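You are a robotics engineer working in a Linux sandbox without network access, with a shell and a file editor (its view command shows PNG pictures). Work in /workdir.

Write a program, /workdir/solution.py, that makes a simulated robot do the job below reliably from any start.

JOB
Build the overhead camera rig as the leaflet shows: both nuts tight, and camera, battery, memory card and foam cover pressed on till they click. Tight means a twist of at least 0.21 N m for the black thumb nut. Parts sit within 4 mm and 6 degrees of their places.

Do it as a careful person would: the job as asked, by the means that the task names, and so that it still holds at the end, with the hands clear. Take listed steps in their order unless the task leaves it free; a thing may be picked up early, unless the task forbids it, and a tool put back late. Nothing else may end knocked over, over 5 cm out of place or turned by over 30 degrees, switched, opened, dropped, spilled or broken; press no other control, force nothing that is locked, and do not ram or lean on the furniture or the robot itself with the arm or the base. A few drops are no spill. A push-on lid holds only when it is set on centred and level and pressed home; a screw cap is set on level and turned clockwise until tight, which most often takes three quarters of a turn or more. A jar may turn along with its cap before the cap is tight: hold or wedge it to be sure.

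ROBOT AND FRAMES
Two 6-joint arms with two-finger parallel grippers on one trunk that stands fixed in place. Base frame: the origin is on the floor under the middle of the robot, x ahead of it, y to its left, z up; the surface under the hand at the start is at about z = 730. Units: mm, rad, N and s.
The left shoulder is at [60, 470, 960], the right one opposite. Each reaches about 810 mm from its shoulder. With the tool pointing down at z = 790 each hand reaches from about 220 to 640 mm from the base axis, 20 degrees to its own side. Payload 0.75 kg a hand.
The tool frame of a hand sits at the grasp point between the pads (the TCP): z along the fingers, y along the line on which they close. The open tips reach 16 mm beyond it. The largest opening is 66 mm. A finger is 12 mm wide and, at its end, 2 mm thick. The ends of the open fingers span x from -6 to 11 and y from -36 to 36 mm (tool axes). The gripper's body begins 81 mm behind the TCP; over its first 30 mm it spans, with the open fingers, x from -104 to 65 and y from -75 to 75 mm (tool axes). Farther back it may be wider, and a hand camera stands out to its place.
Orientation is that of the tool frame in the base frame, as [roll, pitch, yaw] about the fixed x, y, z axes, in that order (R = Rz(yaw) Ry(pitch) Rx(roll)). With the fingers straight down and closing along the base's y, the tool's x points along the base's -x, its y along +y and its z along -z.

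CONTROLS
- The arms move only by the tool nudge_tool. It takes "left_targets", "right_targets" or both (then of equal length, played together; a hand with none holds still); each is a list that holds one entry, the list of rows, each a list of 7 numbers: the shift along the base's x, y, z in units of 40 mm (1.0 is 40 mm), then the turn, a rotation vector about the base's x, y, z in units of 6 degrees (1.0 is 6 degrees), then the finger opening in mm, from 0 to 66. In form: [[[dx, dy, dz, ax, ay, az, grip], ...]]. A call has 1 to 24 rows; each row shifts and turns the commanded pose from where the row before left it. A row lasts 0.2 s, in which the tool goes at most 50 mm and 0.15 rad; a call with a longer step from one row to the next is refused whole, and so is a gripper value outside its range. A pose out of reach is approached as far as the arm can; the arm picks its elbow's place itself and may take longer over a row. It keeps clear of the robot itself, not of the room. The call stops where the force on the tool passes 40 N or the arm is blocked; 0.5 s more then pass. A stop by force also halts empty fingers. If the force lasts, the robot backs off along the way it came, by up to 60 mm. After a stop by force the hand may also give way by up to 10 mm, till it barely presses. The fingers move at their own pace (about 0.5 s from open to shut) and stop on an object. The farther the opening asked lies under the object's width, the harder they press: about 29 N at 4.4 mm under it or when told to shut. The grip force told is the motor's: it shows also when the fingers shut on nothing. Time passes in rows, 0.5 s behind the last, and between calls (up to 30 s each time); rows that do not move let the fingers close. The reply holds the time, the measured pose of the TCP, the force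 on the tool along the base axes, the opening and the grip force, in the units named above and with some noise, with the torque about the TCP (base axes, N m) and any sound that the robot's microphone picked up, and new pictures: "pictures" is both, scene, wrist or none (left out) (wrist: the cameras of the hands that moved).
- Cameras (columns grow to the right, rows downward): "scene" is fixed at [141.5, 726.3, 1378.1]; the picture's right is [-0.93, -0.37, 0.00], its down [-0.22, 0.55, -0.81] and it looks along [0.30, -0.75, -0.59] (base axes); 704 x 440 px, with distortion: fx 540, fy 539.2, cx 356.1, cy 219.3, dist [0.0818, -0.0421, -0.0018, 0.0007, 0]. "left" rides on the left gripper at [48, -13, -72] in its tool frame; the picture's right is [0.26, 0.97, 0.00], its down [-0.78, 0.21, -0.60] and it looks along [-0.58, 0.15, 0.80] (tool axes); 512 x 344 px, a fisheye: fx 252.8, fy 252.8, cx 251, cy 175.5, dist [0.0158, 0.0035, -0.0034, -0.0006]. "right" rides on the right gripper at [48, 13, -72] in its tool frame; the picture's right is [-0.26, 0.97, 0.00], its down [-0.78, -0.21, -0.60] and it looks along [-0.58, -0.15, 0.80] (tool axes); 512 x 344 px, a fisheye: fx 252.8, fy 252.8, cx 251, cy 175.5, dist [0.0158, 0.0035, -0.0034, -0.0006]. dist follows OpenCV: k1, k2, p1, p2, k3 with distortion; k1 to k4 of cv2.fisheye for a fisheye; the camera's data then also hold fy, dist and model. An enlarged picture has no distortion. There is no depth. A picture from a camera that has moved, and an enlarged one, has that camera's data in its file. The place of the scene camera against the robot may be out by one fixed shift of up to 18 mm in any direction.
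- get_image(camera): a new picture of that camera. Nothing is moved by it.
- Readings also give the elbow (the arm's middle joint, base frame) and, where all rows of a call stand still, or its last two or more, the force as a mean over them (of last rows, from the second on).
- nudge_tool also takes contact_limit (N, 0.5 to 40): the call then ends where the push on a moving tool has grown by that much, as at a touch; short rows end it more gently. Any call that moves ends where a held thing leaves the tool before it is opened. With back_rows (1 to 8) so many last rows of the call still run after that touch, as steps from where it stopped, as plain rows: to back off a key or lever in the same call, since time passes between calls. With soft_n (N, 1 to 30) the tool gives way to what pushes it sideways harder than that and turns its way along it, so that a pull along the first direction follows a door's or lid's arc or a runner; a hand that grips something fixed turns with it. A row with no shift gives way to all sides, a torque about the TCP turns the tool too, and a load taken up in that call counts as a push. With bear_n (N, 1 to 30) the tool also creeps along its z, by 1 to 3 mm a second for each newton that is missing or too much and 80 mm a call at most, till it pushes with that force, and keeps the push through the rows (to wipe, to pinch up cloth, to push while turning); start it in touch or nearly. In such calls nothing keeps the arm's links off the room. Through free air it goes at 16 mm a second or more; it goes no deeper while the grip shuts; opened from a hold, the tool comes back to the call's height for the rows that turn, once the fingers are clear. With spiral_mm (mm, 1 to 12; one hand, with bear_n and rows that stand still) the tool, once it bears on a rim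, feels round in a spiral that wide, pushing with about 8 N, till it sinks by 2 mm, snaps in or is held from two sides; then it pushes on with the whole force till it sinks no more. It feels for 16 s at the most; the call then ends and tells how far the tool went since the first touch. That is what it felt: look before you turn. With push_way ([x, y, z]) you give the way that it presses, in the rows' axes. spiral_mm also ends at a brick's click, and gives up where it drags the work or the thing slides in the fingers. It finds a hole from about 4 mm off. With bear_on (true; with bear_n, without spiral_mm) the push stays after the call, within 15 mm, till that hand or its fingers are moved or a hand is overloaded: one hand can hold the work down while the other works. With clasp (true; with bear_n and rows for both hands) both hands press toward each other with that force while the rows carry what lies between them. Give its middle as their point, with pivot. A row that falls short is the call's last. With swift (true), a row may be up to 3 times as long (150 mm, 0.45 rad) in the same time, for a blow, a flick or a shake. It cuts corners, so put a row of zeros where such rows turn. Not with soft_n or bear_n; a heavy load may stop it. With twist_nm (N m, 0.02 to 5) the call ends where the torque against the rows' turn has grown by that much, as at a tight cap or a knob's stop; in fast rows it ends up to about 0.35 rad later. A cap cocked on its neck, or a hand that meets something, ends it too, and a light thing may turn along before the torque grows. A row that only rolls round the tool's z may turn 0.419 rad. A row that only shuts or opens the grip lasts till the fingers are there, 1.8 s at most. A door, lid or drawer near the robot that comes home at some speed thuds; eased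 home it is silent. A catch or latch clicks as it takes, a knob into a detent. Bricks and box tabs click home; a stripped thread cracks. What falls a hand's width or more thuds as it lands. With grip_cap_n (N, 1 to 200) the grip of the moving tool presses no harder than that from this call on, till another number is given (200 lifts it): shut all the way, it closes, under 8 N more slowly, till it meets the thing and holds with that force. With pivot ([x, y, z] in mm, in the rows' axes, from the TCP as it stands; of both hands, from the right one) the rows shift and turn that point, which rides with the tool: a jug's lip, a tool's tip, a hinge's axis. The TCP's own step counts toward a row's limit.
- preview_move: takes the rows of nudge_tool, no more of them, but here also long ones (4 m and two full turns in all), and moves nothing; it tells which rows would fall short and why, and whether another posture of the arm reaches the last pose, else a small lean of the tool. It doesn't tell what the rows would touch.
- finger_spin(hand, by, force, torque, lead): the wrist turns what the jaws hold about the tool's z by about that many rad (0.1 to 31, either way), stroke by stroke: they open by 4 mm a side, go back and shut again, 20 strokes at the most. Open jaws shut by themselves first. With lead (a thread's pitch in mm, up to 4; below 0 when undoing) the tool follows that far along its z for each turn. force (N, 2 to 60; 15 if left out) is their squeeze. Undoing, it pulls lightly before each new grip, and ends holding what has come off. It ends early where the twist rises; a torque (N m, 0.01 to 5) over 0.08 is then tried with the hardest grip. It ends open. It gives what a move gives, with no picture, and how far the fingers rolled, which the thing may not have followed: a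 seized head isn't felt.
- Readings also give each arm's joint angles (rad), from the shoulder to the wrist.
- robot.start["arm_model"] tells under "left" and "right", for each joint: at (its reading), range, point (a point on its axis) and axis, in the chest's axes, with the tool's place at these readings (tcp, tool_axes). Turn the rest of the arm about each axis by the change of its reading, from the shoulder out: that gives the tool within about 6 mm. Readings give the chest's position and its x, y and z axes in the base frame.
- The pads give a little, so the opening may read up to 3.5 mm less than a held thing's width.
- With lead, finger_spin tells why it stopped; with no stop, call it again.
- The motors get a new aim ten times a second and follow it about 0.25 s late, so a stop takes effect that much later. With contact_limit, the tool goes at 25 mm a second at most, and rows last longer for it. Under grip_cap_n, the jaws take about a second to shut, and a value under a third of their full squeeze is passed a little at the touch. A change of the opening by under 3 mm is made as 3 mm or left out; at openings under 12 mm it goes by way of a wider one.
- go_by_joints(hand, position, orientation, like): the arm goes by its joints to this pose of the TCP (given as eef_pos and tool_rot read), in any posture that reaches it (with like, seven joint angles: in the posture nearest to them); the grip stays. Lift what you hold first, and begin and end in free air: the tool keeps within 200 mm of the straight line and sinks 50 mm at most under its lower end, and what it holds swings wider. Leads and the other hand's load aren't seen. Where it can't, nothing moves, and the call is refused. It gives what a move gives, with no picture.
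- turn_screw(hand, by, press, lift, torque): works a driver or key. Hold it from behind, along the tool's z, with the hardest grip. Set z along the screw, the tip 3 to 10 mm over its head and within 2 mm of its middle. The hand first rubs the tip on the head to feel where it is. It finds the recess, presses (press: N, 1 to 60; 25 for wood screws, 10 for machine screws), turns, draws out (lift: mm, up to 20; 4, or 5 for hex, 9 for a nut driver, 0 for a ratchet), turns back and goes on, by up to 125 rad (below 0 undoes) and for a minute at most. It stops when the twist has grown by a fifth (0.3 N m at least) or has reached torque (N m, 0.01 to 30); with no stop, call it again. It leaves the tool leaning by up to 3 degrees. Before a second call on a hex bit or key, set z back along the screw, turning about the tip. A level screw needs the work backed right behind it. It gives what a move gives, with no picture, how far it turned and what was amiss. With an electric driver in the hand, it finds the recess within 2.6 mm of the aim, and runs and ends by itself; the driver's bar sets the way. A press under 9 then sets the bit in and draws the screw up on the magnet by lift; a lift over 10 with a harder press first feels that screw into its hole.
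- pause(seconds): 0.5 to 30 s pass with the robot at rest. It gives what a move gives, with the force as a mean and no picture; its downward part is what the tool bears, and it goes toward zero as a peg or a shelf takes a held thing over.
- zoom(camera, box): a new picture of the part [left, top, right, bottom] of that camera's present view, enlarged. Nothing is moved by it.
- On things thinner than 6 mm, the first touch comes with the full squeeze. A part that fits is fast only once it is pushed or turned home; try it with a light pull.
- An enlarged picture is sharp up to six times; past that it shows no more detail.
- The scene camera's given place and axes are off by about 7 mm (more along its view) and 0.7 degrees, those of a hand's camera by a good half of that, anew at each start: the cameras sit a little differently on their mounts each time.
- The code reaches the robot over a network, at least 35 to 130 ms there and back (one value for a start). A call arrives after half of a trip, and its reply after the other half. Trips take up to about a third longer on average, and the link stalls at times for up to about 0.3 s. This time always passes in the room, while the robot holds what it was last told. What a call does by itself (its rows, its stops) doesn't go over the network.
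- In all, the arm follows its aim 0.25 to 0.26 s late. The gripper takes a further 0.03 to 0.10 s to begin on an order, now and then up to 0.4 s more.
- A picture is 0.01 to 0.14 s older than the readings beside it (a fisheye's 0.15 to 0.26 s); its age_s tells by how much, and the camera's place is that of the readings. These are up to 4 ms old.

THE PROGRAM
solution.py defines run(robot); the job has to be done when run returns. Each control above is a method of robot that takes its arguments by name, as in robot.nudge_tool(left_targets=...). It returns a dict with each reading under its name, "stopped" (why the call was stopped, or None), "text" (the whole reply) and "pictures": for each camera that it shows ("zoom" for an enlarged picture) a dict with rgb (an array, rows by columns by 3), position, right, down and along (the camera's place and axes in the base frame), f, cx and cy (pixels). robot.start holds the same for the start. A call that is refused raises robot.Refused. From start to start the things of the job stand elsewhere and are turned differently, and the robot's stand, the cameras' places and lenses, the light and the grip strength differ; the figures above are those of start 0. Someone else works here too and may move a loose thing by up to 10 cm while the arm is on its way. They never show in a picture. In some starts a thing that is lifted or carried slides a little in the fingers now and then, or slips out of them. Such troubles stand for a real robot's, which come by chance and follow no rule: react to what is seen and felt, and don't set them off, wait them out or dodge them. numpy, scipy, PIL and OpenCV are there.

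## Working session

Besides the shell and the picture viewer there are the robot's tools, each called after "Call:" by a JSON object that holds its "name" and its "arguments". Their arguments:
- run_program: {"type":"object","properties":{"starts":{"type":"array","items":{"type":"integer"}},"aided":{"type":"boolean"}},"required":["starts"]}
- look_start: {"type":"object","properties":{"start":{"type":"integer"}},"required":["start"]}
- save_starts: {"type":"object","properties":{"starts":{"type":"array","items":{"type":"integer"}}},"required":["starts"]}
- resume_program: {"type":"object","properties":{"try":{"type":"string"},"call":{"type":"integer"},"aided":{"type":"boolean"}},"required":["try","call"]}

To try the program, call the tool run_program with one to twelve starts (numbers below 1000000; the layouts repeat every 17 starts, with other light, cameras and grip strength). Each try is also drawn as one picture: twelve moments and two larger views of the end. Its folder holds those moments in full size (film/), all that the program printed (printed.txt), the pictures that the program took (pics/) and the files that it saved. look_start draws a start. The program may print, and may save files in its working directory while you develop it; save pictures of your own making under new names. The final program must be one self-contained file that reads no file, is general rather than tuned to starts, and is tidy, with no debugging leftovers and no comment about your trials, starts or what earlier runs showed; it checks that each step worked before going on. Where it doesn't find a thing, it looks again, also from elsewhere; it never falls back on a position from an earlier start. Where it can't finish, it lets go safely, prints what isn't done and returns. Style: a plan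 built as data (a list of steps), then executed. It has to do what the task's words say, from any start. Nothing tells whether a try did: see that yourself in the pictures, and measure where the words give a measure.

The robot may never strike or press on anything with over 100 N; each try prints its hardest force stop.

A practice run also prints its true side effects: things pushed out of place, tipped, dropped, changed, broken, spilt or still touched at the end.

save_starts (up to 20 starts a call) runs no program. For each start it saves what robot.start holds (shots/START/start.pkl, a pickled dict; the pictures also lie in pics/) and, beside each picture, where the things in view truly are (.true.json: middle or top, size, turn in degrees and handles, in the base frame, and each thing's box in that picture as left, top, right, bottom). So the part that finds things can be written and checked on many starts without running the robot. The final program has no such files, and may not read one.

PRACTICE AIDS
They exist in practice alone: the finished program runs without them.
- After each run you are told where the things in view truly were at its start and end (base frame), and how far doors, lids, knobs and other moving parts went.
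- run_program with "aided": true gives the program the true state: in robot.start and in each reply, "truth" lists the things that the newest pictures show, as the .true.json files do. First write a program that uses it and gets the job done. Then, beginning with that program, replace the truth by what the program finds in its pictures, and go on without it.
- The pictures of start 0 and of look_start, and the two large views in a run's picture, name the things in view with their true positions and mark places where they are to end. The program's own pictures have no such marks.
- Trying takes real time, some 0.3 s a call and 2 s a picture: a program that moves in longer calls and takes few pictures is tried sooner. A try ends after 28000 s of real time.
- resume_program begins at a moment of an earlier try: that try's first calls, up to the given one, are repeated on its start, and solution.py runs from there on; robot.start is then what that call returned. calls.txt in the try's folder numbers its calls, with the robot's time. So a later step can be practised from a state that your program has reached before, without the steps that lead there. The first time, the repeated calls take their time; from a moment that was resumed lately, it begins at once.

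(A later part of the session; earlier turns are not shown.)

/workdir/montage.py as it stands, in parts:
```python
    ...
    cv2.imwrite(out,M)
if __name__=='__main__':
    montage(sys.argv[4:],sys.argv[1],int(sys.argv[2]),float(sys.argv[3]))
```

View /workdir/v/m1.png

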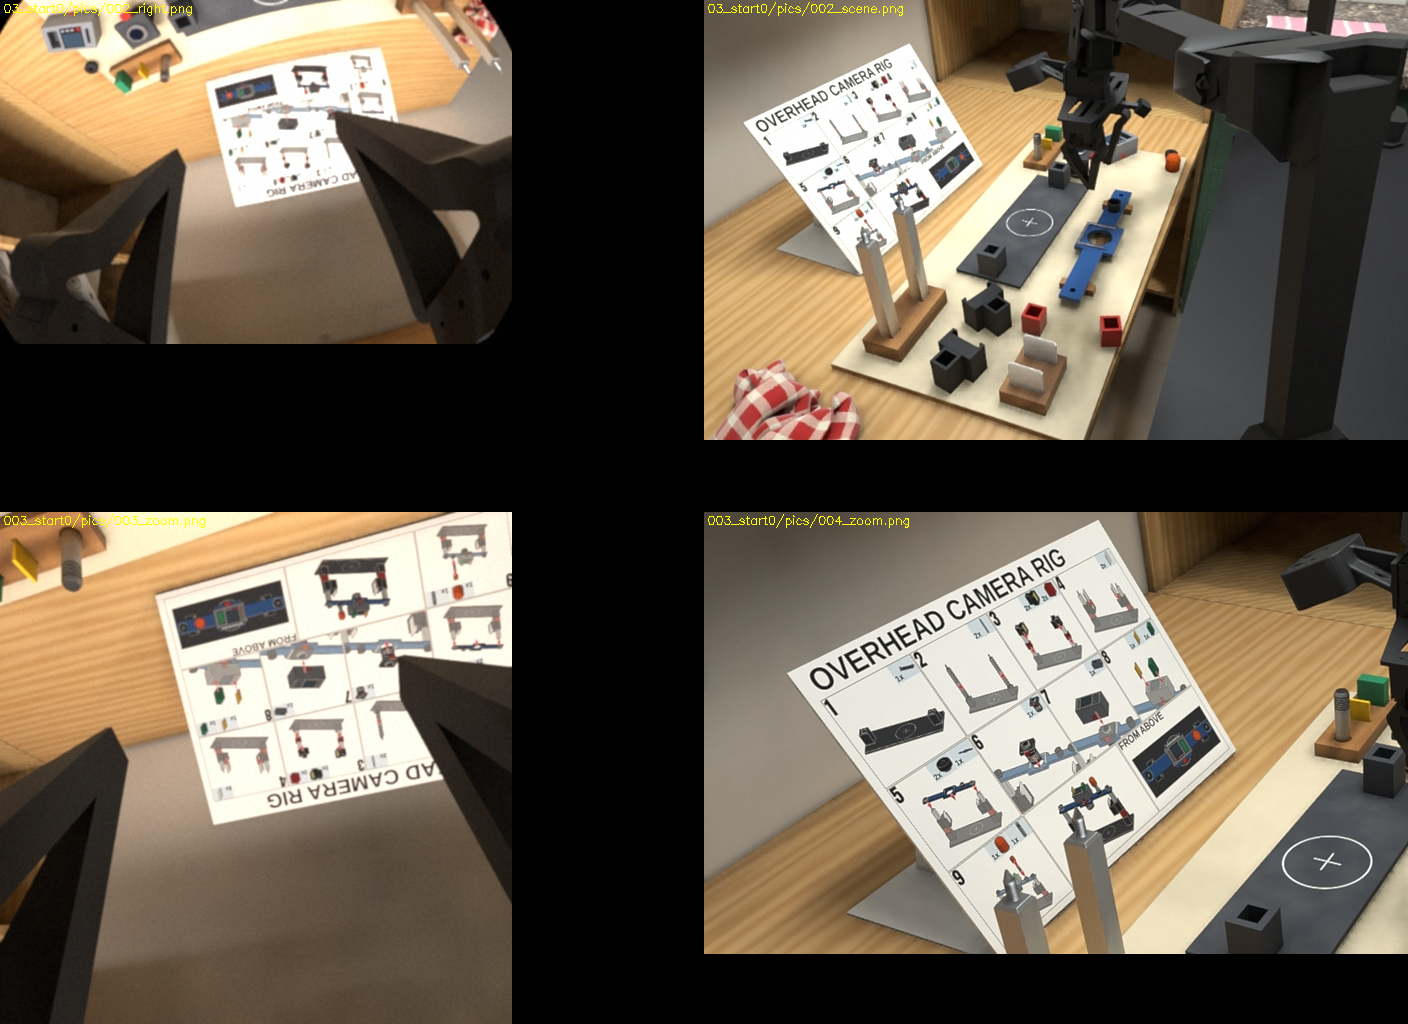

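```bash
cd /workdir; cat > solution.py <<'E'
import numpy as np
from PIL import Image
def run(robot):
    r=robot.nudge_tool(right_targets=[[[0.5,0.3,-0.15,0,-0.2,0,66]]*12],left_targets=[[[-0.1,0.2,0.1,0,0,0,66]]*12],pictures='both')
    print(r['right_eef_pos'],r['right_tool_rot'])
    for j in range(3):
        for i in range(4):
            x=170+i*50; y=40+j*55
            r=robot.zoom(camera='right',box=[x,y,x+80,y+80])
E
```

```text
(no output)
```

Call:
{"name": "run_program", "arguments": {"starts": [0]}}

```text
start 0: the program ran to its end; ended at 3 s after 13 calls; force stops 0; side effects: none; picture: runs/004_start0/film.png
truly, at the start (base frame, mm): rig foot middle [506.0, -33.0, 769.0], turned 89.0 degrees; rig post middle [574.0, 312.0, 854.0], turned -89.0 degrees; spacer sleeve middle [391.0, 206.0, 760.0], turned -89.0 degrees; light panel middle [458.0, 220.0, 767.0], turned -21.0 degrees; diffuser middle [348.0, 328.0, 778.0], turned -89.0 degrees; rig post middle [575.0, 232.0, 854.0], turned -89.0 degrees; spacer sleeve middle [275.0, 187.0, 760.0], turned 23.0 degrees; light panel middle [457.0, 325.0, 767.0], turned -101.0 degrees; diffuser middle [349.0, 278.0, 778.0], turned -89.0 degrees; camera bridge middle [361.0, -22.0, 769.0], turned -89.0 degrees; camera lens middle [480.0, -255.0, 773.0], turned -89.0 degrees; microphone middle [586.0, -258.0, 784.0], turned -89.0 degrees; black thumb nut middle [309.0, -400.0, 750.0], turned -77.0 degrees; film camera middle [436.0, -369.0, 763.0], turned -119.0 degrees; camera battery middle [588.0, -358.0, 771.0], turned -89.0 degrees; memory card middle [587.0, -308.0, 767.0], turned -89.0 degrees
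truly, at the end (base frame, mm): rig foot middle [506.0, -33.0, 769.0], turned 89.0 degrees; rig post middle [574.0, 312.0, 854.0], turned -89.0 degrees; spacer sleeve middle [391.0, 206.0, 760.0], turned -89.0 degrees; light panel middle [458.0, 220.0, 767.0], turned -21.0 degrees; diffuser middle [348.0, 328.0, 778.0], turned -89.0 degrees; rig post middle [575.0, 232.0, 854.0], turned -89.0 degrees; spacer sleeve middle [275.0, 187.0, 760.0], turned 23.0 degrees; light panel middle [457.0, 325.0, 767.0], turned -101.0 degrees; diffuser middle [349.0, 278.0, 778.0], turned -89.0 degrees; camera bridge middle [361.0, -22.0, 769.0], turned -89.0 degrees; camera lens middle [480.0, -255.0, 773.0], turned -89.0 degrees; microphone middle [586.0, -258.0, 784.0], turned -89.0 degrees; black thumb nut middle [309.0, -400.0, 750.0], turned -77.0 degrees; black thumb nut middle [533.0, -407.0, 750.0], turned 0.0 degrees; film camera middle [436.0, -369.0, 763.0], turned -119.0 degrees; camera battery middle [588.0, -358.0, 771.0], turned -89.0 degrees
[447.6, -77.7, 1046.2] [-3.133, 0.131, -3.138]
```

```bash
cd /workdir; python3 - <<'E'
import cv2,glob,numpy as np
fs=sorted(glob.glob('runs/004_start0/pics/*zoom.png'))[::-1]
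ims=[cv2.rotate(cv2.imread(f),cv2.ROTATE_180) for f in fs]
print(ims[0].shape)
cv2.imwrite('v/m1.png',np.vstack([np.hstack(ims[i*4:i*4+4]) for i in range(3)]))
E
```

```text
(512, 512, 3)
```

View /workdir/v/m1.png

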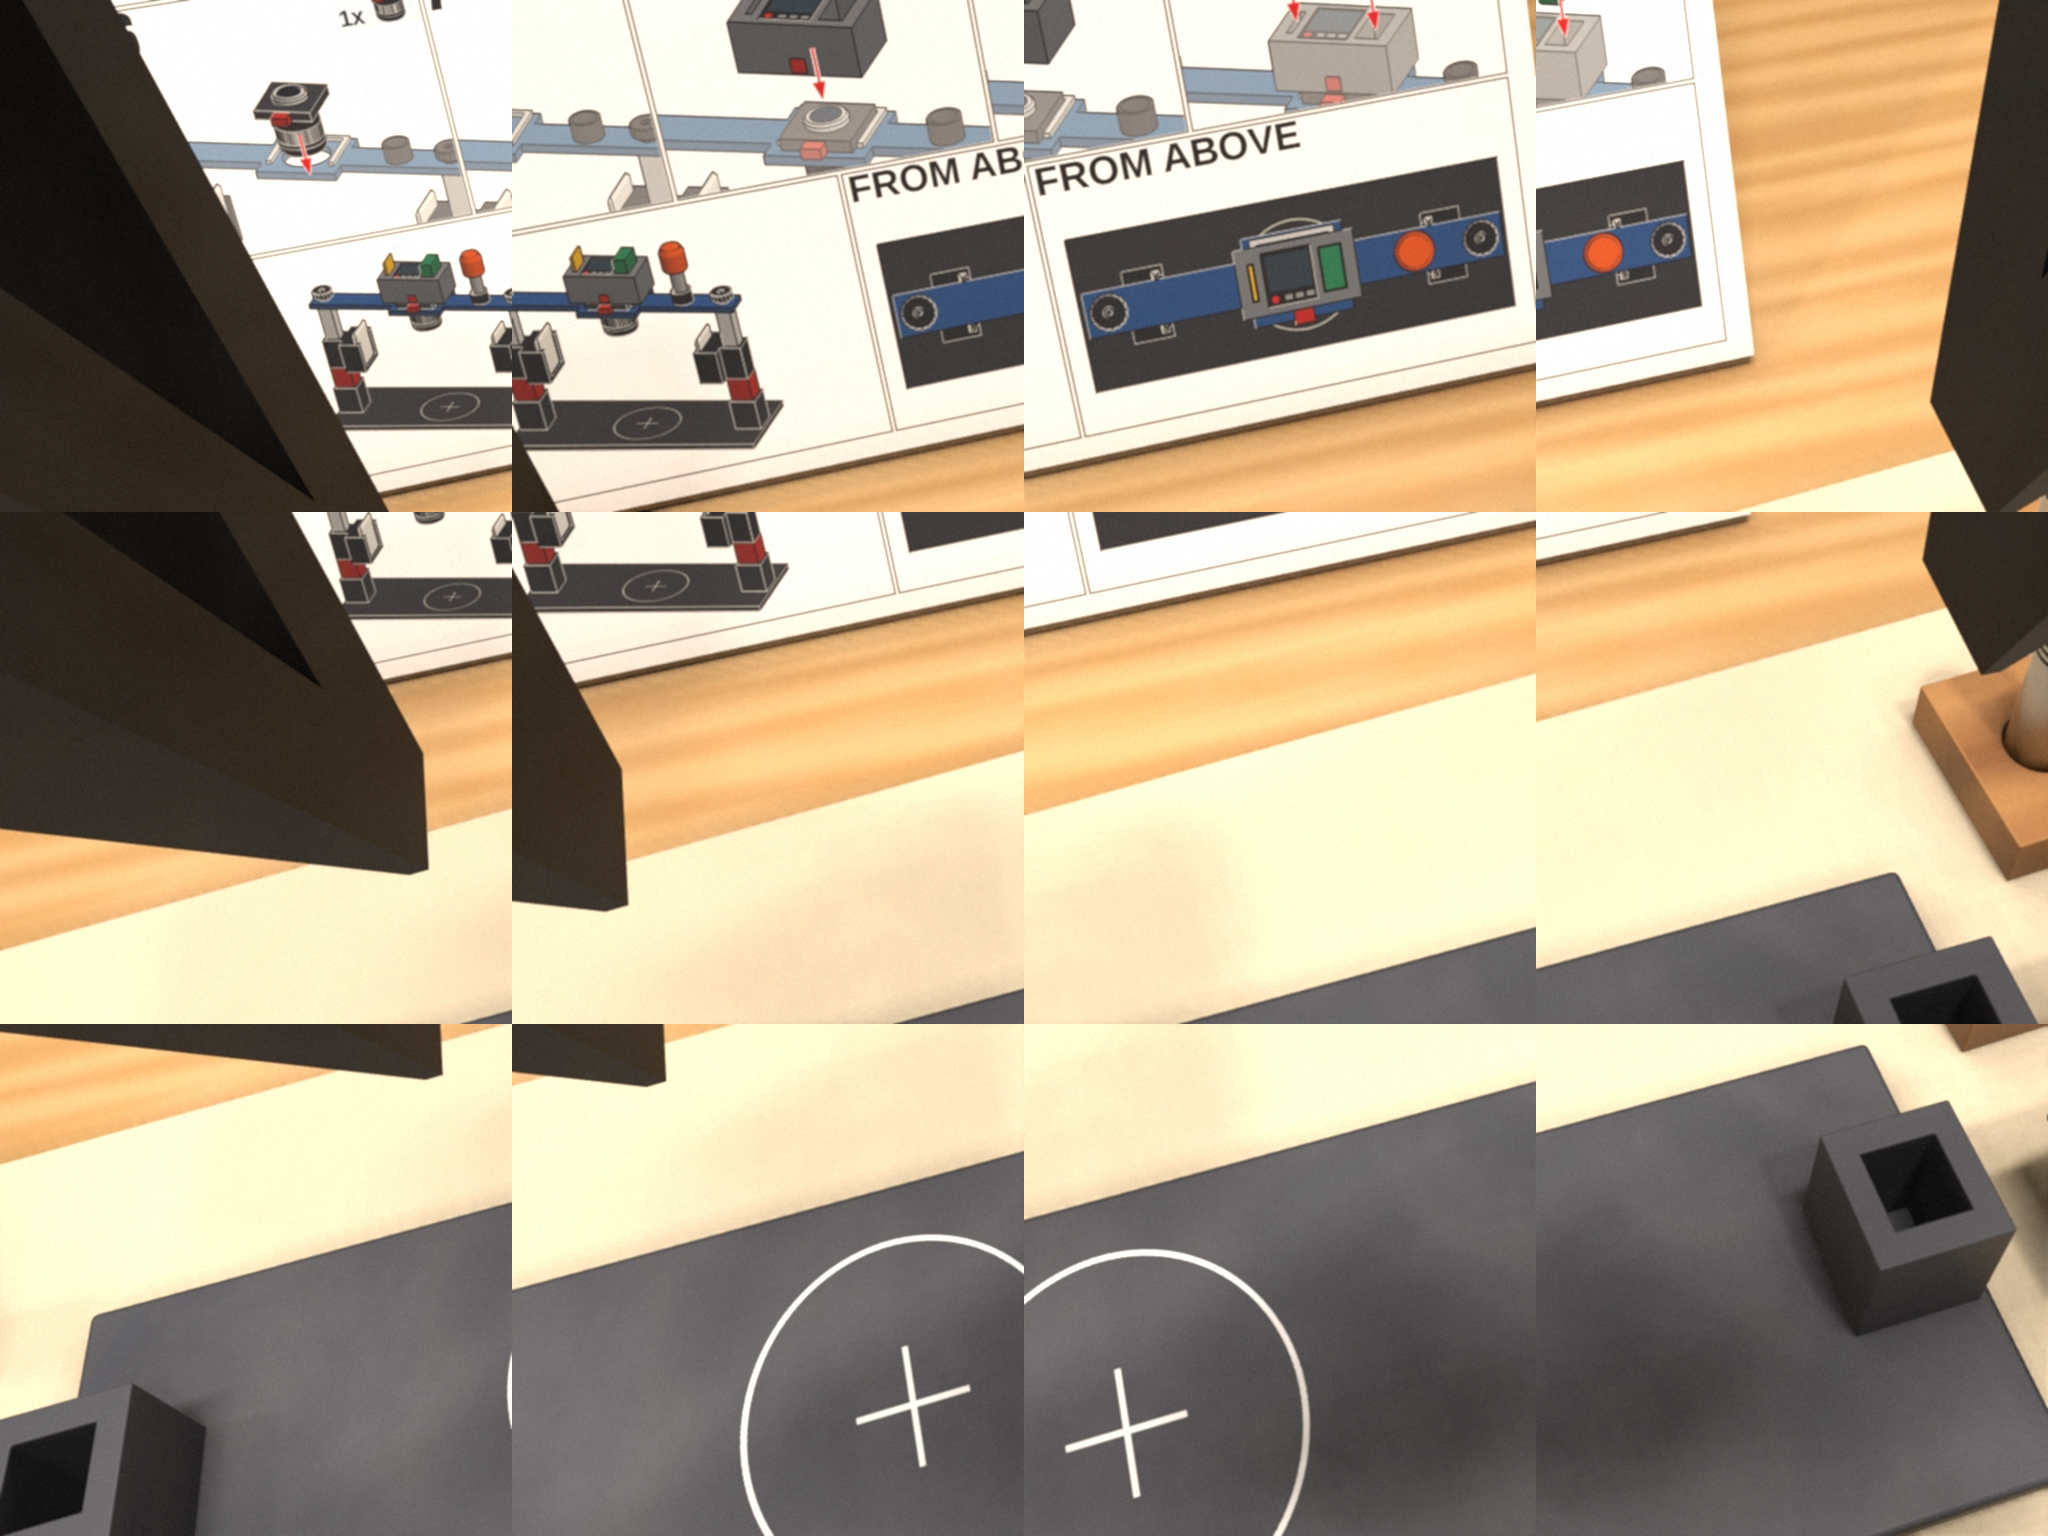

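```bash
cd /workdir; mkdir -p x; cat > x/lib0.py <<'E'
import numpy as np, cv2, pickle
from scipy.spatial.transform import Rotation as Rot
def rpy(a): return Rot.from_euler('xyz',a).as_matrix()
def rv(v): return Rot.from_rotvec(v).as_matrix()
DOWN=np.diag([-1.,1,-1])
def Rz(d): return rv([0,0,np.radians(d)])
def Ry(d): return rv([0,np.radians(d),0])
def Rx(d): return rv([np.radians(d),0,0])
def project(c,P):
    P=np.atleast_2d(P)-np.array(c['position'])
    q=P@np.array([c['right'],c['down'],c['along']]).T
    m=c.get('model')
    if m=='fisheye':
        r=np.hypot(q[:,0],q[:,1])+1e-12; th=np.arctan2(r,q[:,2]); k=c['dist']
        d=th*(1+k[0]*th**2+k[1]*th**4+k[2]*th**6+k[3]*th**8)
        x,y=q[:,0]/r*d,q[:,1]/r*d
    else:
        x,y=q[:,0]/q[:,2],q[:,1]/q[:,2]
        if m=='radial':
            k=c['dist'];r2=x*x+y*y;s=1+k[0]*r2+k[1]*r2*r2+k[4]*r2**3
            x,y=x*s+2*k[2]*x*y+k[3]*(r2+2*x*x),y*s+k[2]*(r2+2*y*y)+2*k[3]*x*y
    return np.stack([c['f']*x+c['cx'],c.get('fy',c['f'])*y+c['cy']],1)
class X:
    def __init__(s,robot):
        s.robot=robot; s.r=robot.start; s.g={'left':66,'right':66}; s.log=[]; s.pics={}
        s.pics.update(robot.start.get('pictures',{}))
    def pose(s,h): return np.array(s.r[h+'_eef_pos']),rpy(s.r[h+'_tool_rot'])
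    def rows(s,h,rows,**k):
        s.r=s.robot.nudge_tool(**{h+'_targets':[[list(map(float,r)) for r in rows]]},**k); s.pics.update(s.r['pictures']); return s.r
    def go(s,h,p,R=None,g=None,step=30,**k):
        p0,R0=s.pose(h)
        if R is None: R=R0
        if g is not None: s.g[h]=g
        d=np.array(p)-p0; w=Rot.from_matrix(R@R0.T).as_rotvec()
        n=int(max(np.linalg.norm(d)/step,np.linalg.norm(w)/0.13))+1
        row=list(d/n/40)+list(np.degrees(w)/n/6)+[s.g[h]]
        while n>0:
            m=min(n,24); n-=m
            s.rows(h,[row]*m,**k)
            if s.r['stopped']: print('STOP',s.r['stopped']); break
        return s.r
    def shot(s,c):
        r=s.robot.get_image(camera=c); s.pics.update(r['pictures']); return r['pictures'][c]
    def zoom(s,c,P,half):
        u,v=project(s.pics[c],P)[0]
        H,W=s.pics[c]['rgb'].shape[:2]
        u=min(max(u,half),W-half);v=min(max(v,half),H-half)
        return s.robot.zoom(camera=c,box=[int(u-half),int(v-half),int(u+half),int(v+half)])['pictures']['zoom']
    def camto(s,h,P,dist,R):
        off=np.array([48,13 if h=='right' else -13,-72.]); al=np.array([-.72,-.15 if h=='right' else .15,.62]); al/=np.linalg.norm(al)
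        s.go(h,np.array(P)-R@(off+al*dist),R); s.shot(h)
E
cat > x/e1.py <<'E'
def run(robot):
    x=X(robot)
    x.go('left',[300,250,1080],DOWN)
    x.go('right',[520,-40,1010],Ry(-3)@DOWN,pictures='both')
    import itertools
    # leaflet plane guess
    r=robot.zoom(camera='right',box=[150,150,400,344])
    x.go('right',[540,-20,1100],Ry(12)@DOWN,pictures='wrist')
    for j in range(3):
        for i in range(4):
            X0=195+i*45; y=195+j*42
            r=robot.zoom(camera='right',box=[X0,y,X0+62,y+62])
E
cat x/lib0.py x/e1.py > solution.py
```

```text
(no output)
```

Call:
{"name": "run_program", "arguments": {"starts": [0]}}

```text
start 0: the program ran to its end; ended at 5 s after 16 calls; force stops 0; side effects: none; picture: runs/005_start0/film.png
truly, at the start (base frame, mm): rig foot middle [506.0, -33.0, 769.0], turned 89.0 degrees; rig post middle [574.0, 312.0, 854.0], turned -89.0 degrees; spacer sleeve middle [391.0, 206.0, 760.0], turned -89.0 degrees; light panel middle [458.0, 220.0, 767.0], turned -21.0 degrees; diffuser middle [348.0, 328.0, 778.0], turned -89.0 degrees; rig post middle [575.0, 232.0, 854.0], turned -89.0 degrees; spacer sleeve middle [275.0, 187.0, 760.0], turned 23.0 degrees; light panel middle [457.0, 325.0, 767.0], turned -101.0 degrees; diffuser middle [349.0, 278.0, 778.0], turned -89.0 degrees; camera bridge middle [361.0, -22.0, 769.0], turned -89.0 degrees; camera lens middle [480.0, -255.0, 773.0], turned -89.0 degrees; microphone middle [586.0, -258.0, 784.0], turned -89.0 degrees; black thumb nut middle [309.0, -400.0, 750.0], turned -77.0 degrees; film camera middle [436.0, -369.0, 763.0], turned -119.0 degrees; camera battery middle [588.0, -358.0, 771.0], turned -89.0 degrees; memory card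 middle [587.0, -308.0, 767.0], turned -89.0 degrees
truly, at the end (base frame, mm): rig foot middle [506.0, -33.0, 769.0], turned 89.0 degrees; rig post middle [574.0, 312.0, 854.0], turned -89.0 degrees; spacer sleeve middle [391.0, 206.0, 760.0], turned -89.0 degrees; light panel middle [458.0, 220.0, 767.0], turned -21.0 degrees; diffuser middle [348.0, 328.0, 778.0], turned -89.0 degrees; rig post middle [575.0, 232.0, 854.0], turned -89.0 degrees; spacer sleeve middle [275.0, 187.0, 760.0], turned 23.0 degrees; light panel middle [457.0, 325.0, 767.0], turned -101.0 degrees; diffuser middle [349.0, 278.0, 778.0], turned -89.0 degrees; camera bridge middle [361.0, -22.0, 769.0], turned -89.0 degrees; camera lens middle [480.0, -255.0, 773.0], turned -89.0 degrees; microphone middle [586.0, -258.0, 784.0], turned -89.0 degrees; black thumb nut middle [309.0, -400.0, 750.0], turned -77.0 degrees; black thumb nut middle [533.0, -407.0, 750.0], turned 0.0 degrees; film camera middle [436.0, -369.0, 763.0], turned -119.0 degrees; camera battery middle [588.0, -358.0, 771.0], turned -89.0 degrees
```

```bash
cd /workdir; cat > zm.py <<'E'
import cv2,glob,numpy as np,sys
def zm(fs,cols,scale=1,rot=True,out='v/m1.png',label=False):
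    ims=[cv2.imread(f) for f in fs]
    ims=[cv2.rotate(i,cv2.ROTATE_180) if rot and 'scene' not in f else i for i,f in zip(ims,fs)]
    ims=[cv2.resize(i,None,fx=scale,fy=scale,interpolation=cv2.INTER_AREA) for i in ims]
    h=max(i.shape[0] for i in ims); w=max(i.shape[1] for i in ims)
    M=np.zeros(((len(ims)+cols-1)//cols*h,cols*w,3),np.uint8)
    for k,i in enumerate(ims):
        if label: cv2.putText(i,fs[k].split('/')[-1][:-4],(3,12),0,0.45,(0,0,255),1)
        M[k//cols*h:k//cols*h+i.shape[0],k%cols*w:k%cols*w+i.shape[1]]=i
    cv2.imwrite(out,M)
if __name__=='__main__':
    zm(sys.argv[3:],int(sys.argv[1]),float(sys.argv[2]),label=True)
E
python3 zm.py 4 0.8 $(ls runs/005_start0/pics/*zoom.png | tail -12 | tac)
```

```text
(no output)
```

View /workdir/v/m1.png

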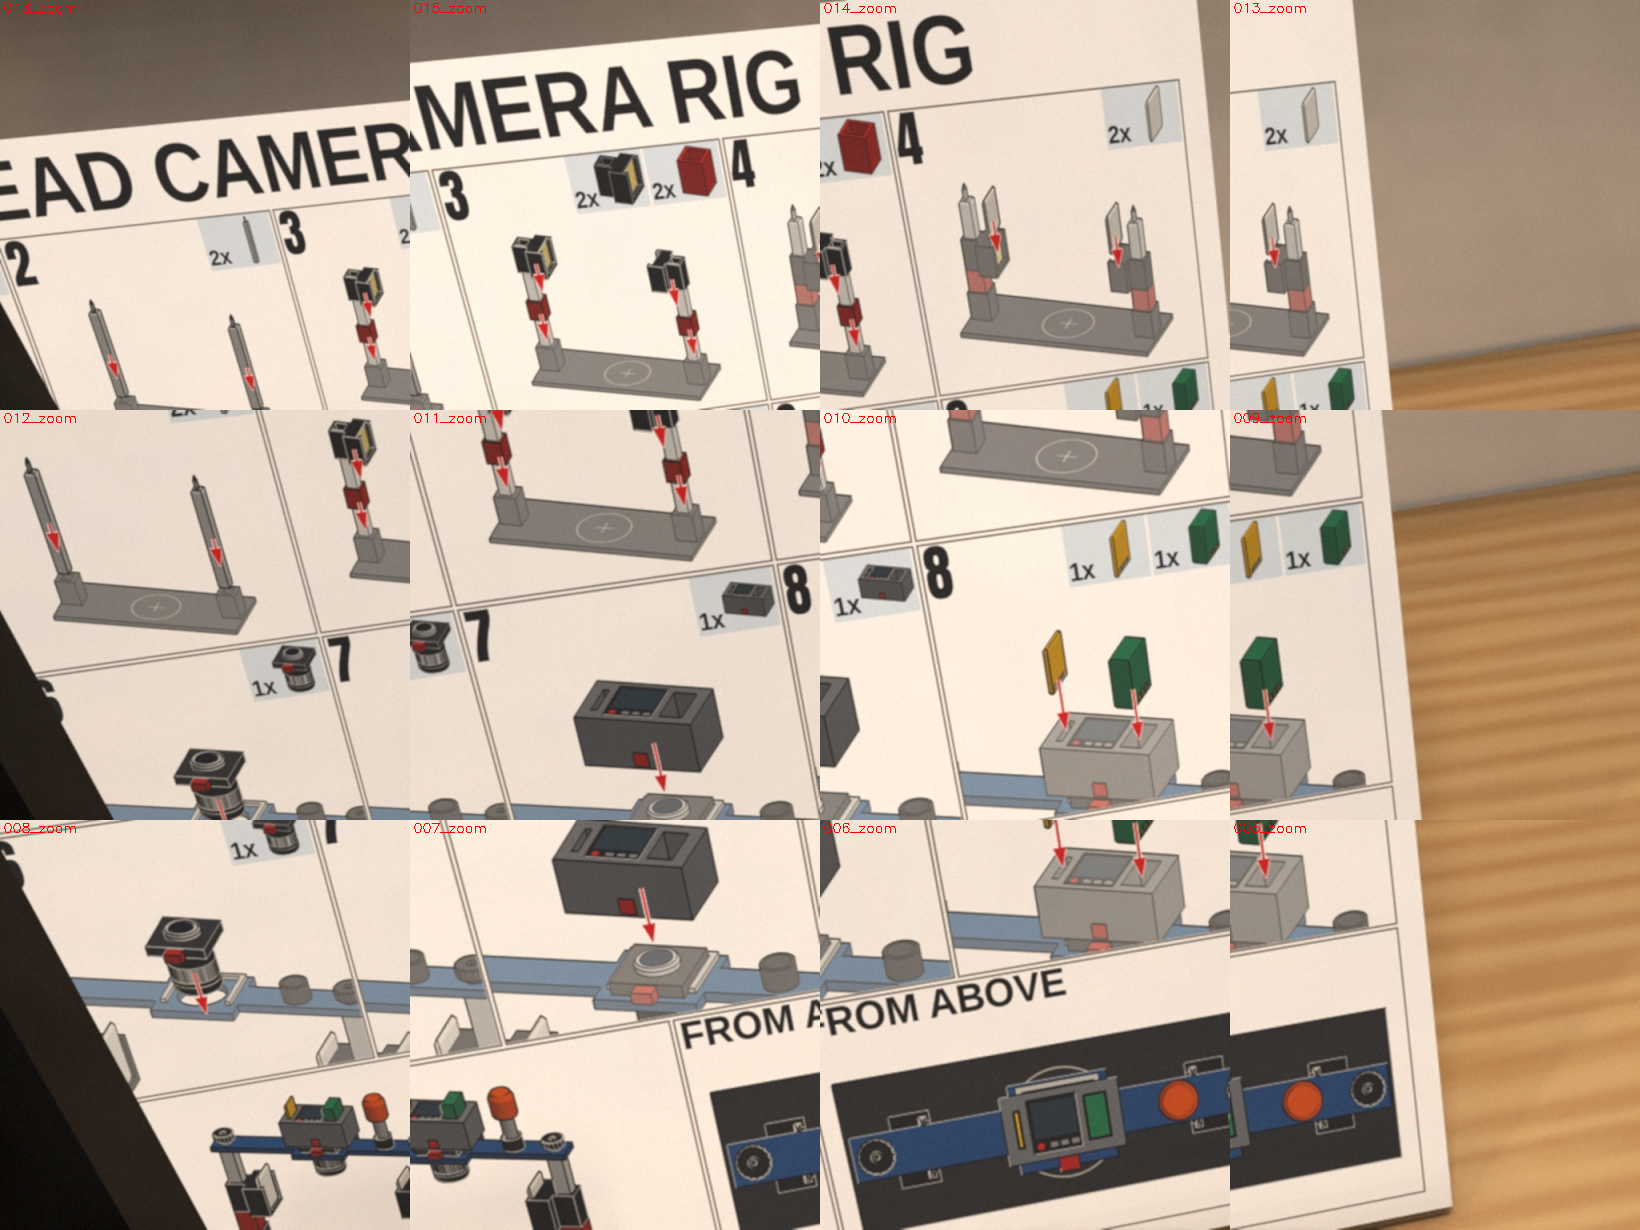

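```bash
cd /workdir; cat > x/e1.py <<'E'
def run(robot):
    x=X(robot)
    x.go('left',[300,300,1080],DOWN)
    x.go('right',[530,80,1100],Ry(12)@DOWN,pictures='wrist')
    for j in range(3):
        X0=235; y=200+j*42
        r=robot.zoom(camera='right',box=[X0,y,X0+72,y+72])
    def look(h,P,half,dist=190,R=DOWN):
        x.camto(h,P,dist,R); return x.zoom(h,P,half)
    look('right',[361,-22,775],70,R=Ry(15)@DOWN)
    x.zoom('right',[361,-125,775],70)
    look('right',[480,-255,790],60,R=Ry(15)@DOWN)
    look('right',[436,-369,780],80,R=Ry(15)@DOWN)
    look('right',[587,-308,780],100,R=DOWN)
    x.zoom('right',[533,-407,750],40)
    x.go('right',[400,-380,950],DOWN)
    look('right',[320,-380,750],70,R=Ry(25)@DOWN)
    x.go('right',[350,-300,1000],DOWN)
    x.go('left',[350,220,1000],DOWN)
    look('left',[458,220,780],60,R=Ry(15)@DOWN)
    x.zoom('left',[391,206,770],40)
    x.zoom('left',[457,325,780],60)
    look('left',[349,300,780],70,R=Ry(15)@DOWN)
    x.go('left',[350,220,1050],DOWN)
    look('left',[575,232,945],40,dist=220,R=Ry(-15)@DOWN)
    x.zoom('left',[575,232,770],40)
E
cat x/lib0.py x/e1.py > solution.py
```

```text
(no output)
```

Call:
{"name": "run_program", "arguments": {"starts": [0]}}

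```text
start 0: the program crashed; ended at 4 s after 5 calls; force stops 0; side effects: none; picture: runs/006_start0/film.png
truly, at the start (base frame, mm): rig foot middle [506.0, -33.0, 769.0], turned 89.0 degrees; rig post middle [574.0, 312.0, 854.0], turned -89.0 degrees; spacer sleeve middle [391.0, 206.0, 760.0], turned -89.0 degrees; light panel middle [458.0, 220.0, 767.0], turned -21.0 degrees; diffuser middle [348.0, 328.0, 778.0], turned -89.0 degrees; rig post middle [575.0, 232.0, 854.0], turned -89.0 degrees; spacer sleeve middle [275.0, 187.0, 760.0], turned 23.0 degrees; light panel middle [457.0, 325.0, 767.0], turned -101.0 degrees; diffuser middle [349.0, 278.0, 778.0], turned -89.0 degrees; camera bridge middle [361.0, -22.0, 769.0], turned -89.0 degrees; camera lens middle [480.0, -255.0, 773.0], turned -89.0 degrees; microphone middle [586.0, -258.0, 784.0], turned -89.0 degrees; black thumb nut middle [309.0, -400.0, 750.0], turned -77.0 degrees; film camera middle [436.0, -369.0, 763.0], turned -119.0 degrees; camera battery middle [588.0, -358.0, 771.0], turned -89.0 degrees; memory card middle [587.0, -308.0, 767.0], turned -89.0 degrees
truly, at the end (base frame, mm): rig foot middle [506.0, -33.0, 769.0], turned 89.0 degrees; rig post middle [574.0, 312.0, 854.0], turned -89.0 degrees; spacer sleeve middle [391.0, 206.0, 760.0], turned -89.0 degrees; light panel middle [458.0, 220.0, 767.0], turned -21.0 degrees; diffuser middle [348.0, 328.0, 778.0], turned -89.0 degrees; rig post middle [575.0, 232.0, 854.0], turned -89.0 degrees; spacer sleeve middle [275.0, 187.0, 760.0], turned 23.0 degrees; light panel middle [457.0, 325.0, 767.0], turned -101.0 degrees; diffuser middle [349.0, 278.0, 778.0], turned -89.0 degrees; camera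 bridge middle [361.0, -22.0, 769.0], turned -89.0 degrees; camera lens middle [480.0, -255.0, 773.0], turned -89.0 degrees; microphone middle [586.0, -258.0, 784.0], turned -89.0 degrees; black thumb nut middle [309.0, -400.0, 750.0], turned -77.0 degrees; black thumb nut middle [533.0, -407.0, 750.0], turned 0.0 degrees; film camera middle [436.0, -369.0, 763.0], turned -119.0 degrees; foam cover middle [294.0, -348.0, 761.0], turned 156.0 degrees
Traceback (most recent call last):
  File "solution.py", line 58, in run
    r=robot.zoom(camera='right',box=[X0,y,X0+72,y+72])
Refused: 356 is not a number from 0 to 344
```

```bash
cd /workdir; d=$(ls -d runs/* | tail -1); python3 zm.py 4 0.8 $(ls $d/pics/*zoom.png)
```

```text
(no output)
```

View /workdir/v/m1.png

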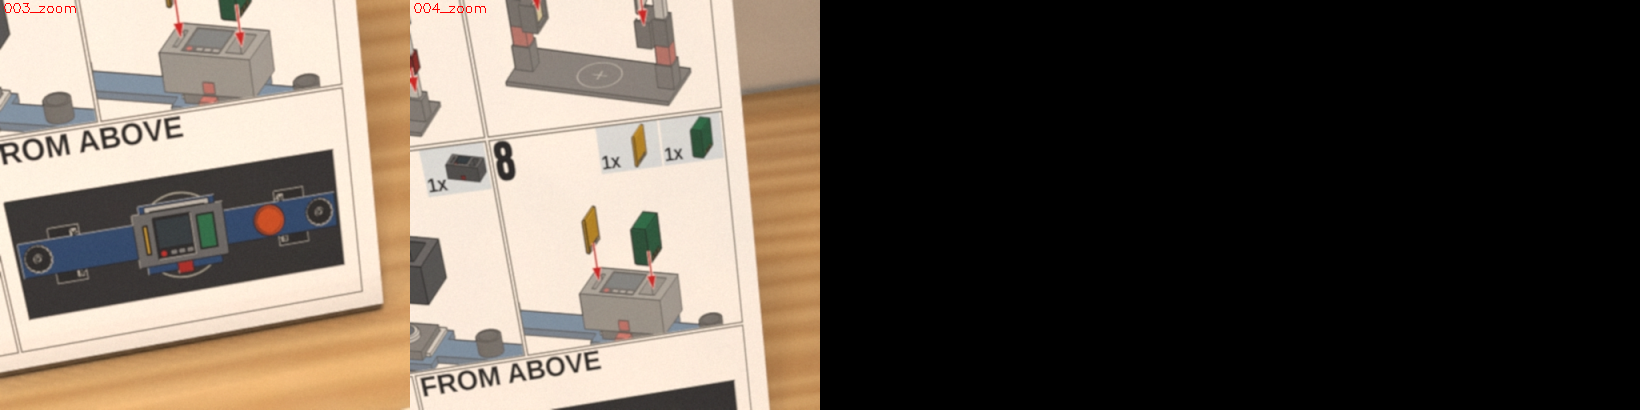

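```bash
cd /workdir; python3 - <<'E'
s=open('x/e1.py').read()
s=s.replace("[530,80,1100]","[530,150,1100]").replace("X0=235; y=200+j*42","X0=270; y=190+j*40").replace("[300,300,1080]","[280,400,1080]")
s=s.replace("    look('right',[361,-22","    x.go('right',[350,-20,1050],DOWN)\n    look('right',[361,-22")
open('x/e1.py','w').write(s)
E
cat x/lib0.py x/e1.py > solution.py
```

```text
(no output)
```

Call:
{"name": "run_program", "arguments": {"starts": [0]}}

```text
start 0: the program ran to its end; ended at 29 s after 39 calls; force stops 0; side effects: none; picture: runs/007_start0/film.png
truly, at the start (base frame, mm): rig foot middle [506.0, -33.0, 769.0], turned 89.0 degrees; rig post middle [574.0, 312.0, 854.0], turned -89.0 degrees; spacer sleeve middle [391.0, 206.0, 760.0], turned -89.0 degrees; light panel middle [458.0, 220.0, 767.0], turned -21.0 degrees; diffuser middle [348.0, 328.0, 778.0], turned -89.0 degrees; rig post middle [575.0, 232.0, 854.0], turned -89.0 degrees; spacer sleeve middle [275.0, 187.0, 760.0], turned 23.0 degrees; light panel middle [457.0, 325.0, 767.0], turned -101.0 degrees; diffuser middle [349.0, 278.0, 778.0], turned -89.0 degrees; camera bridge middle [361.0, -22.0, 769.0], turned -89.0 degrees; camera lens middle [480.0, -255.0, 773.0], turned -89.0 degrees; microphone middle [586.0, -258.0, 784.0], turned -89.0 degrees; black thumb nut middle [309.0, -400.0, 750.0], turned -77.0 degrees; film camera middle [436.0, -369.0, 763.0], turned -119.0 degrees; camera battery middle [588.0, -358.0, 771.0], turned -89.0 degrees; memory card middle [587.0, -308.0, 767.0], turned -89.0 degrees
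truly, at the end (base frame, mm): rig foot middle [506.0, -33.0, 769.0], turned 89.0 degrees; rig post middle [574.0, 312.0, 854.0], turned -89.0 degrees; spacer sleeve middle [391.0, 206.0, 760.0], turned -89.0 degrees; light panel middle [458.0, 220.0, 767.0], turned -21.0 degrees; diffuser middle [348.0, 328.0, 778.0], turned -89.0 degrees; rig post middle [575.0, 232.0, 854.0], turned -89.0 degrees; spacer sleeve middle [275.0, 187.0, 760.0], turned 23.0 degrees; light panel middle [457.0, 325.0, 767.0], turned -101.0 degrees; diffuser middle [349.0, 278.0, 778.0], turned -89.0 degrees; camera bridge middle [361.0, -22.0, 769.0], turned -89.0 degrees; camera lens middle [480.0, -255.0, 773.0], turned -89.0 degrees; microphone middle [586.0, -258.0, 784.0], turned -89.0 degrees; black thumb nut middle [309.0, -400.0, 750.0], turned -77.0 degrees; black thumb nut middle [533.0, -407.0, 750.0], turned 0.0 degrees; film camera middle [436.0, -369.0, 763.0], turned -119.0 degrees; camera battery middle [588.0, -358.0, 771.0], turned -89.0 degrees
```

```bash
cd /workdir; d=$(ls -d runs/* | tail -1); python3 zm.py 4 0.8 $(ls $d/pics/*zoom.png)
```

```text
(no output)
```

View /workdir/v/m1.png

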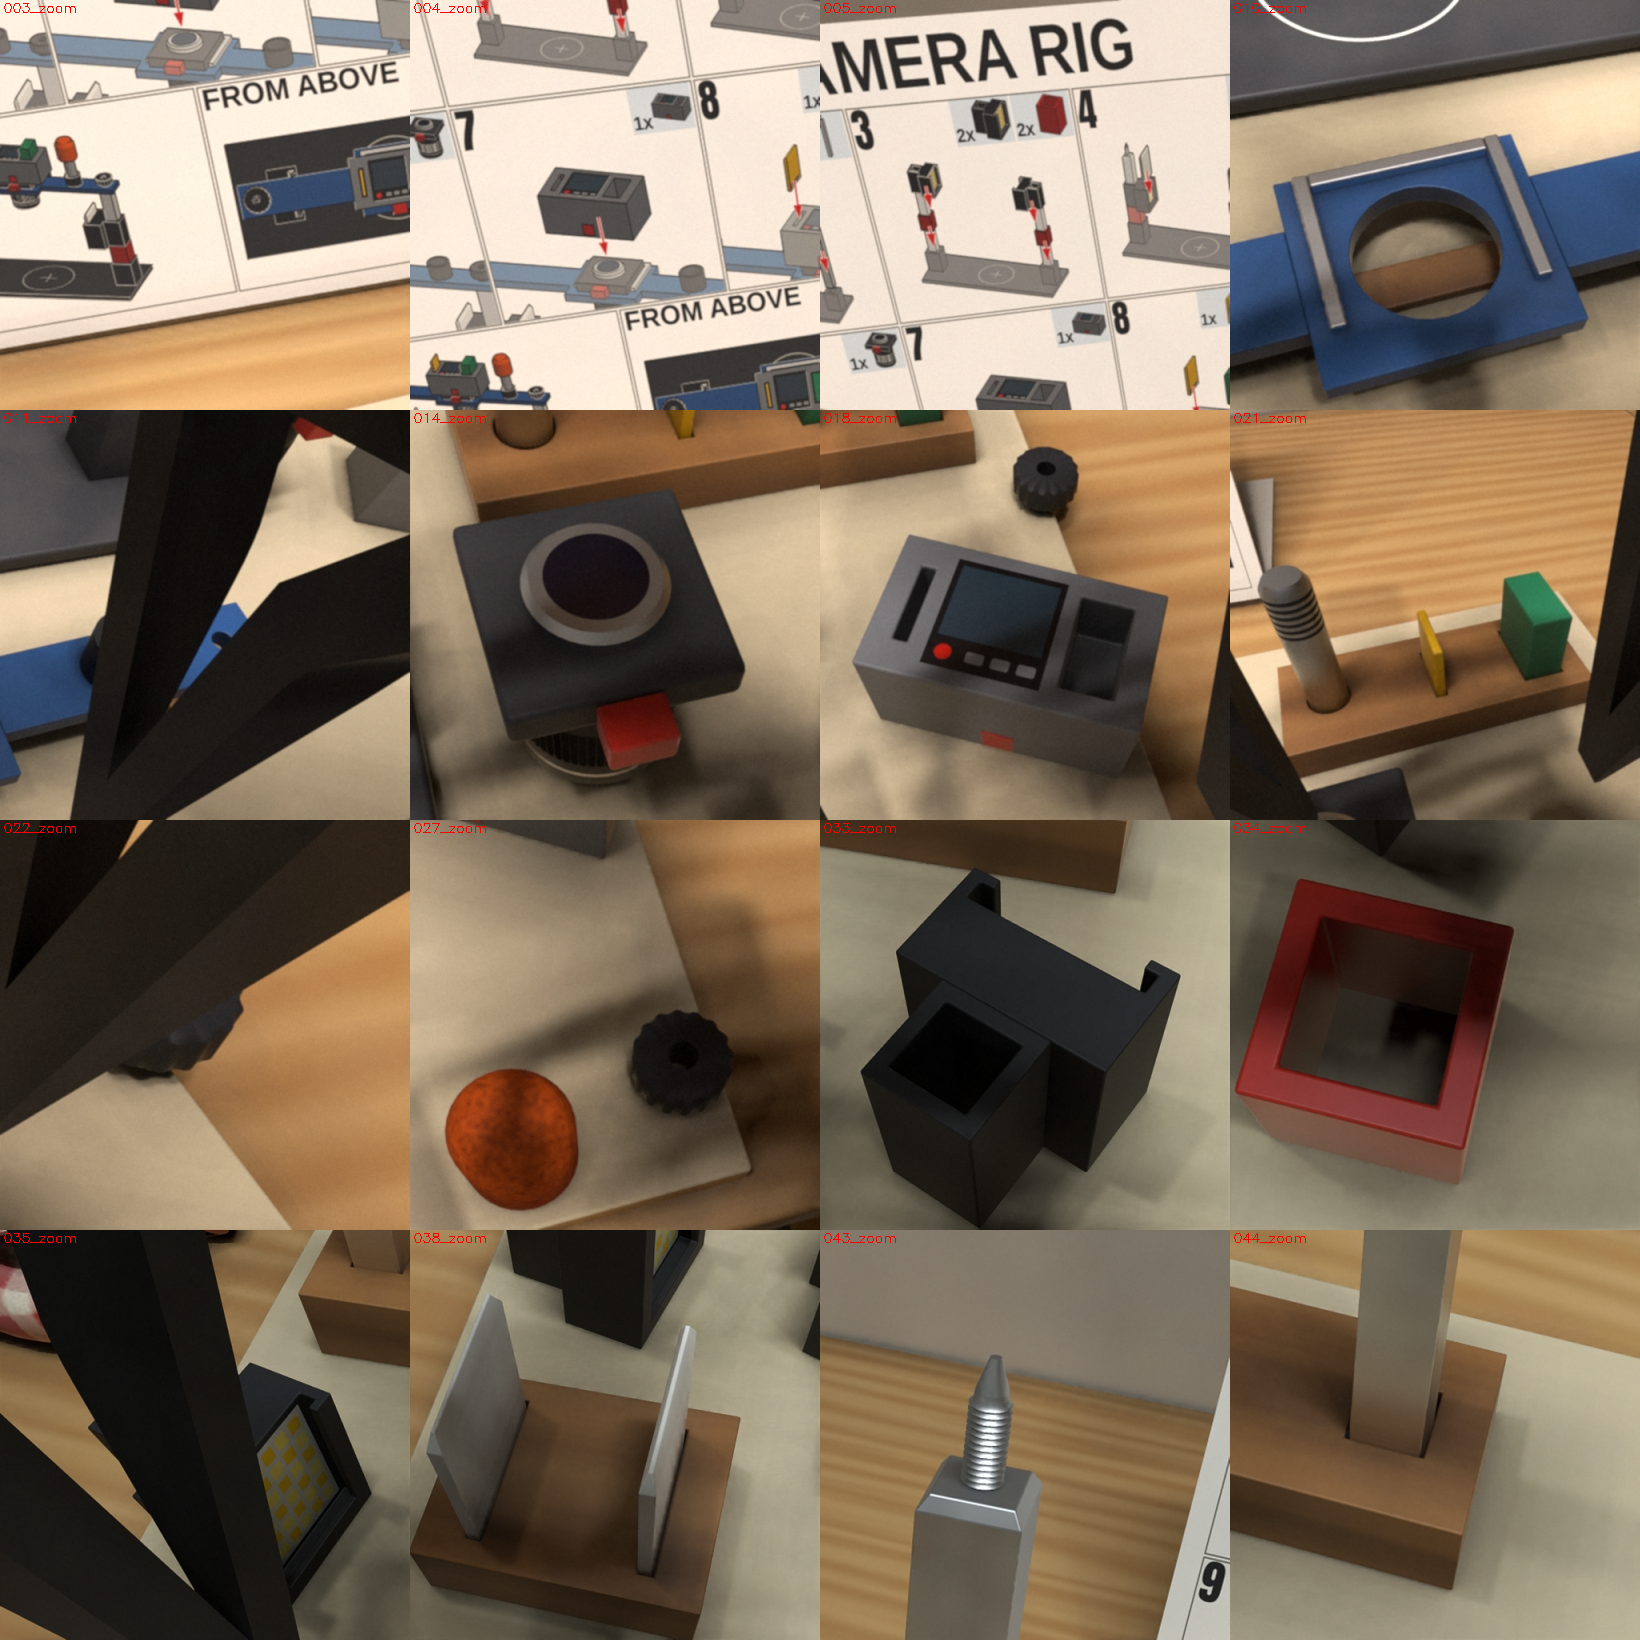

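```bash
cd /workdir
cat > x/e1.py <<'E'
import time
def run(robot):
    x=X(robot); h='right'
    np.set_printoptions(precision=1,suppress=True,linewidth=200)
    p,R=x.pose(h); C=p.copy(); CR=R.copy()
    out=open('log.txt','w')
    def st(d,w=(0,0,0),n=1,**k):
        nonlocal C,CR
        t=time.time()
        x.rows(h,[list(np.array(d)/40/n)+list(np.array(w)/6/n)+[66]]*n,**k)
        C=C+d; CR=rv(np.radians(w))@CR
        p,R=x.pose(h)
        print(d,w,'p',p,'p-C',p-C,'rot',np.degrees(Rot.from_matrix(R@CR.T).as_rotvec()),'F',x.r[h+'_ft_force'],'t %.1f real %.2f'%(x.r['time'],time.time()-t),x.r['stopped'],file=out)
    st([180,-60,-150],n=8)
    for i in range(3): st([0,0,0])
    for i in range(8): st([1,0,0])
    for i in range(8): st([-1,0,0])
    for i in range(8): st([0,1,0])
    for i in range(8): st([0,0,1])
    for i in range(8): st([0,0,-1])
    for i in range(4): st([0,0,0],[0,1,0])
    for i in range(4): st([0,0,0],[0,0,1])
    st([0,0,40],n=2); st([0,0,-40],n=2); st([0,0,40],n=24); st([0,0,-40],n=24)
    st([0,0,-10],n=2,contact_limit=20); st([0,0,0])
    t=time.time(); x.shot(h); print('pic',time.time()-t,file=out)
    t=time.time(); z=robot.zoom(camera=h,box=[0,0,200,100])['pictures']['zoom']; print('zoom',time.time()-t,z['rgb'].shape,{k:v for k,v in z.items() if k!='rgb'},x.pics[h]['along'],file=out)
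    t=time.time(); z=robot.zoom(camera=h,box=[100,20,400,320])['pictures']['zoom']; print('zoom',time.time()-t,z['rgb'].shape,{k:v for k,v in z.items() if k!='rgb'},file=out)
    out.close()
E
cat x/lib0.py x/e1.py > solution.py
```

```text
(no output)
```

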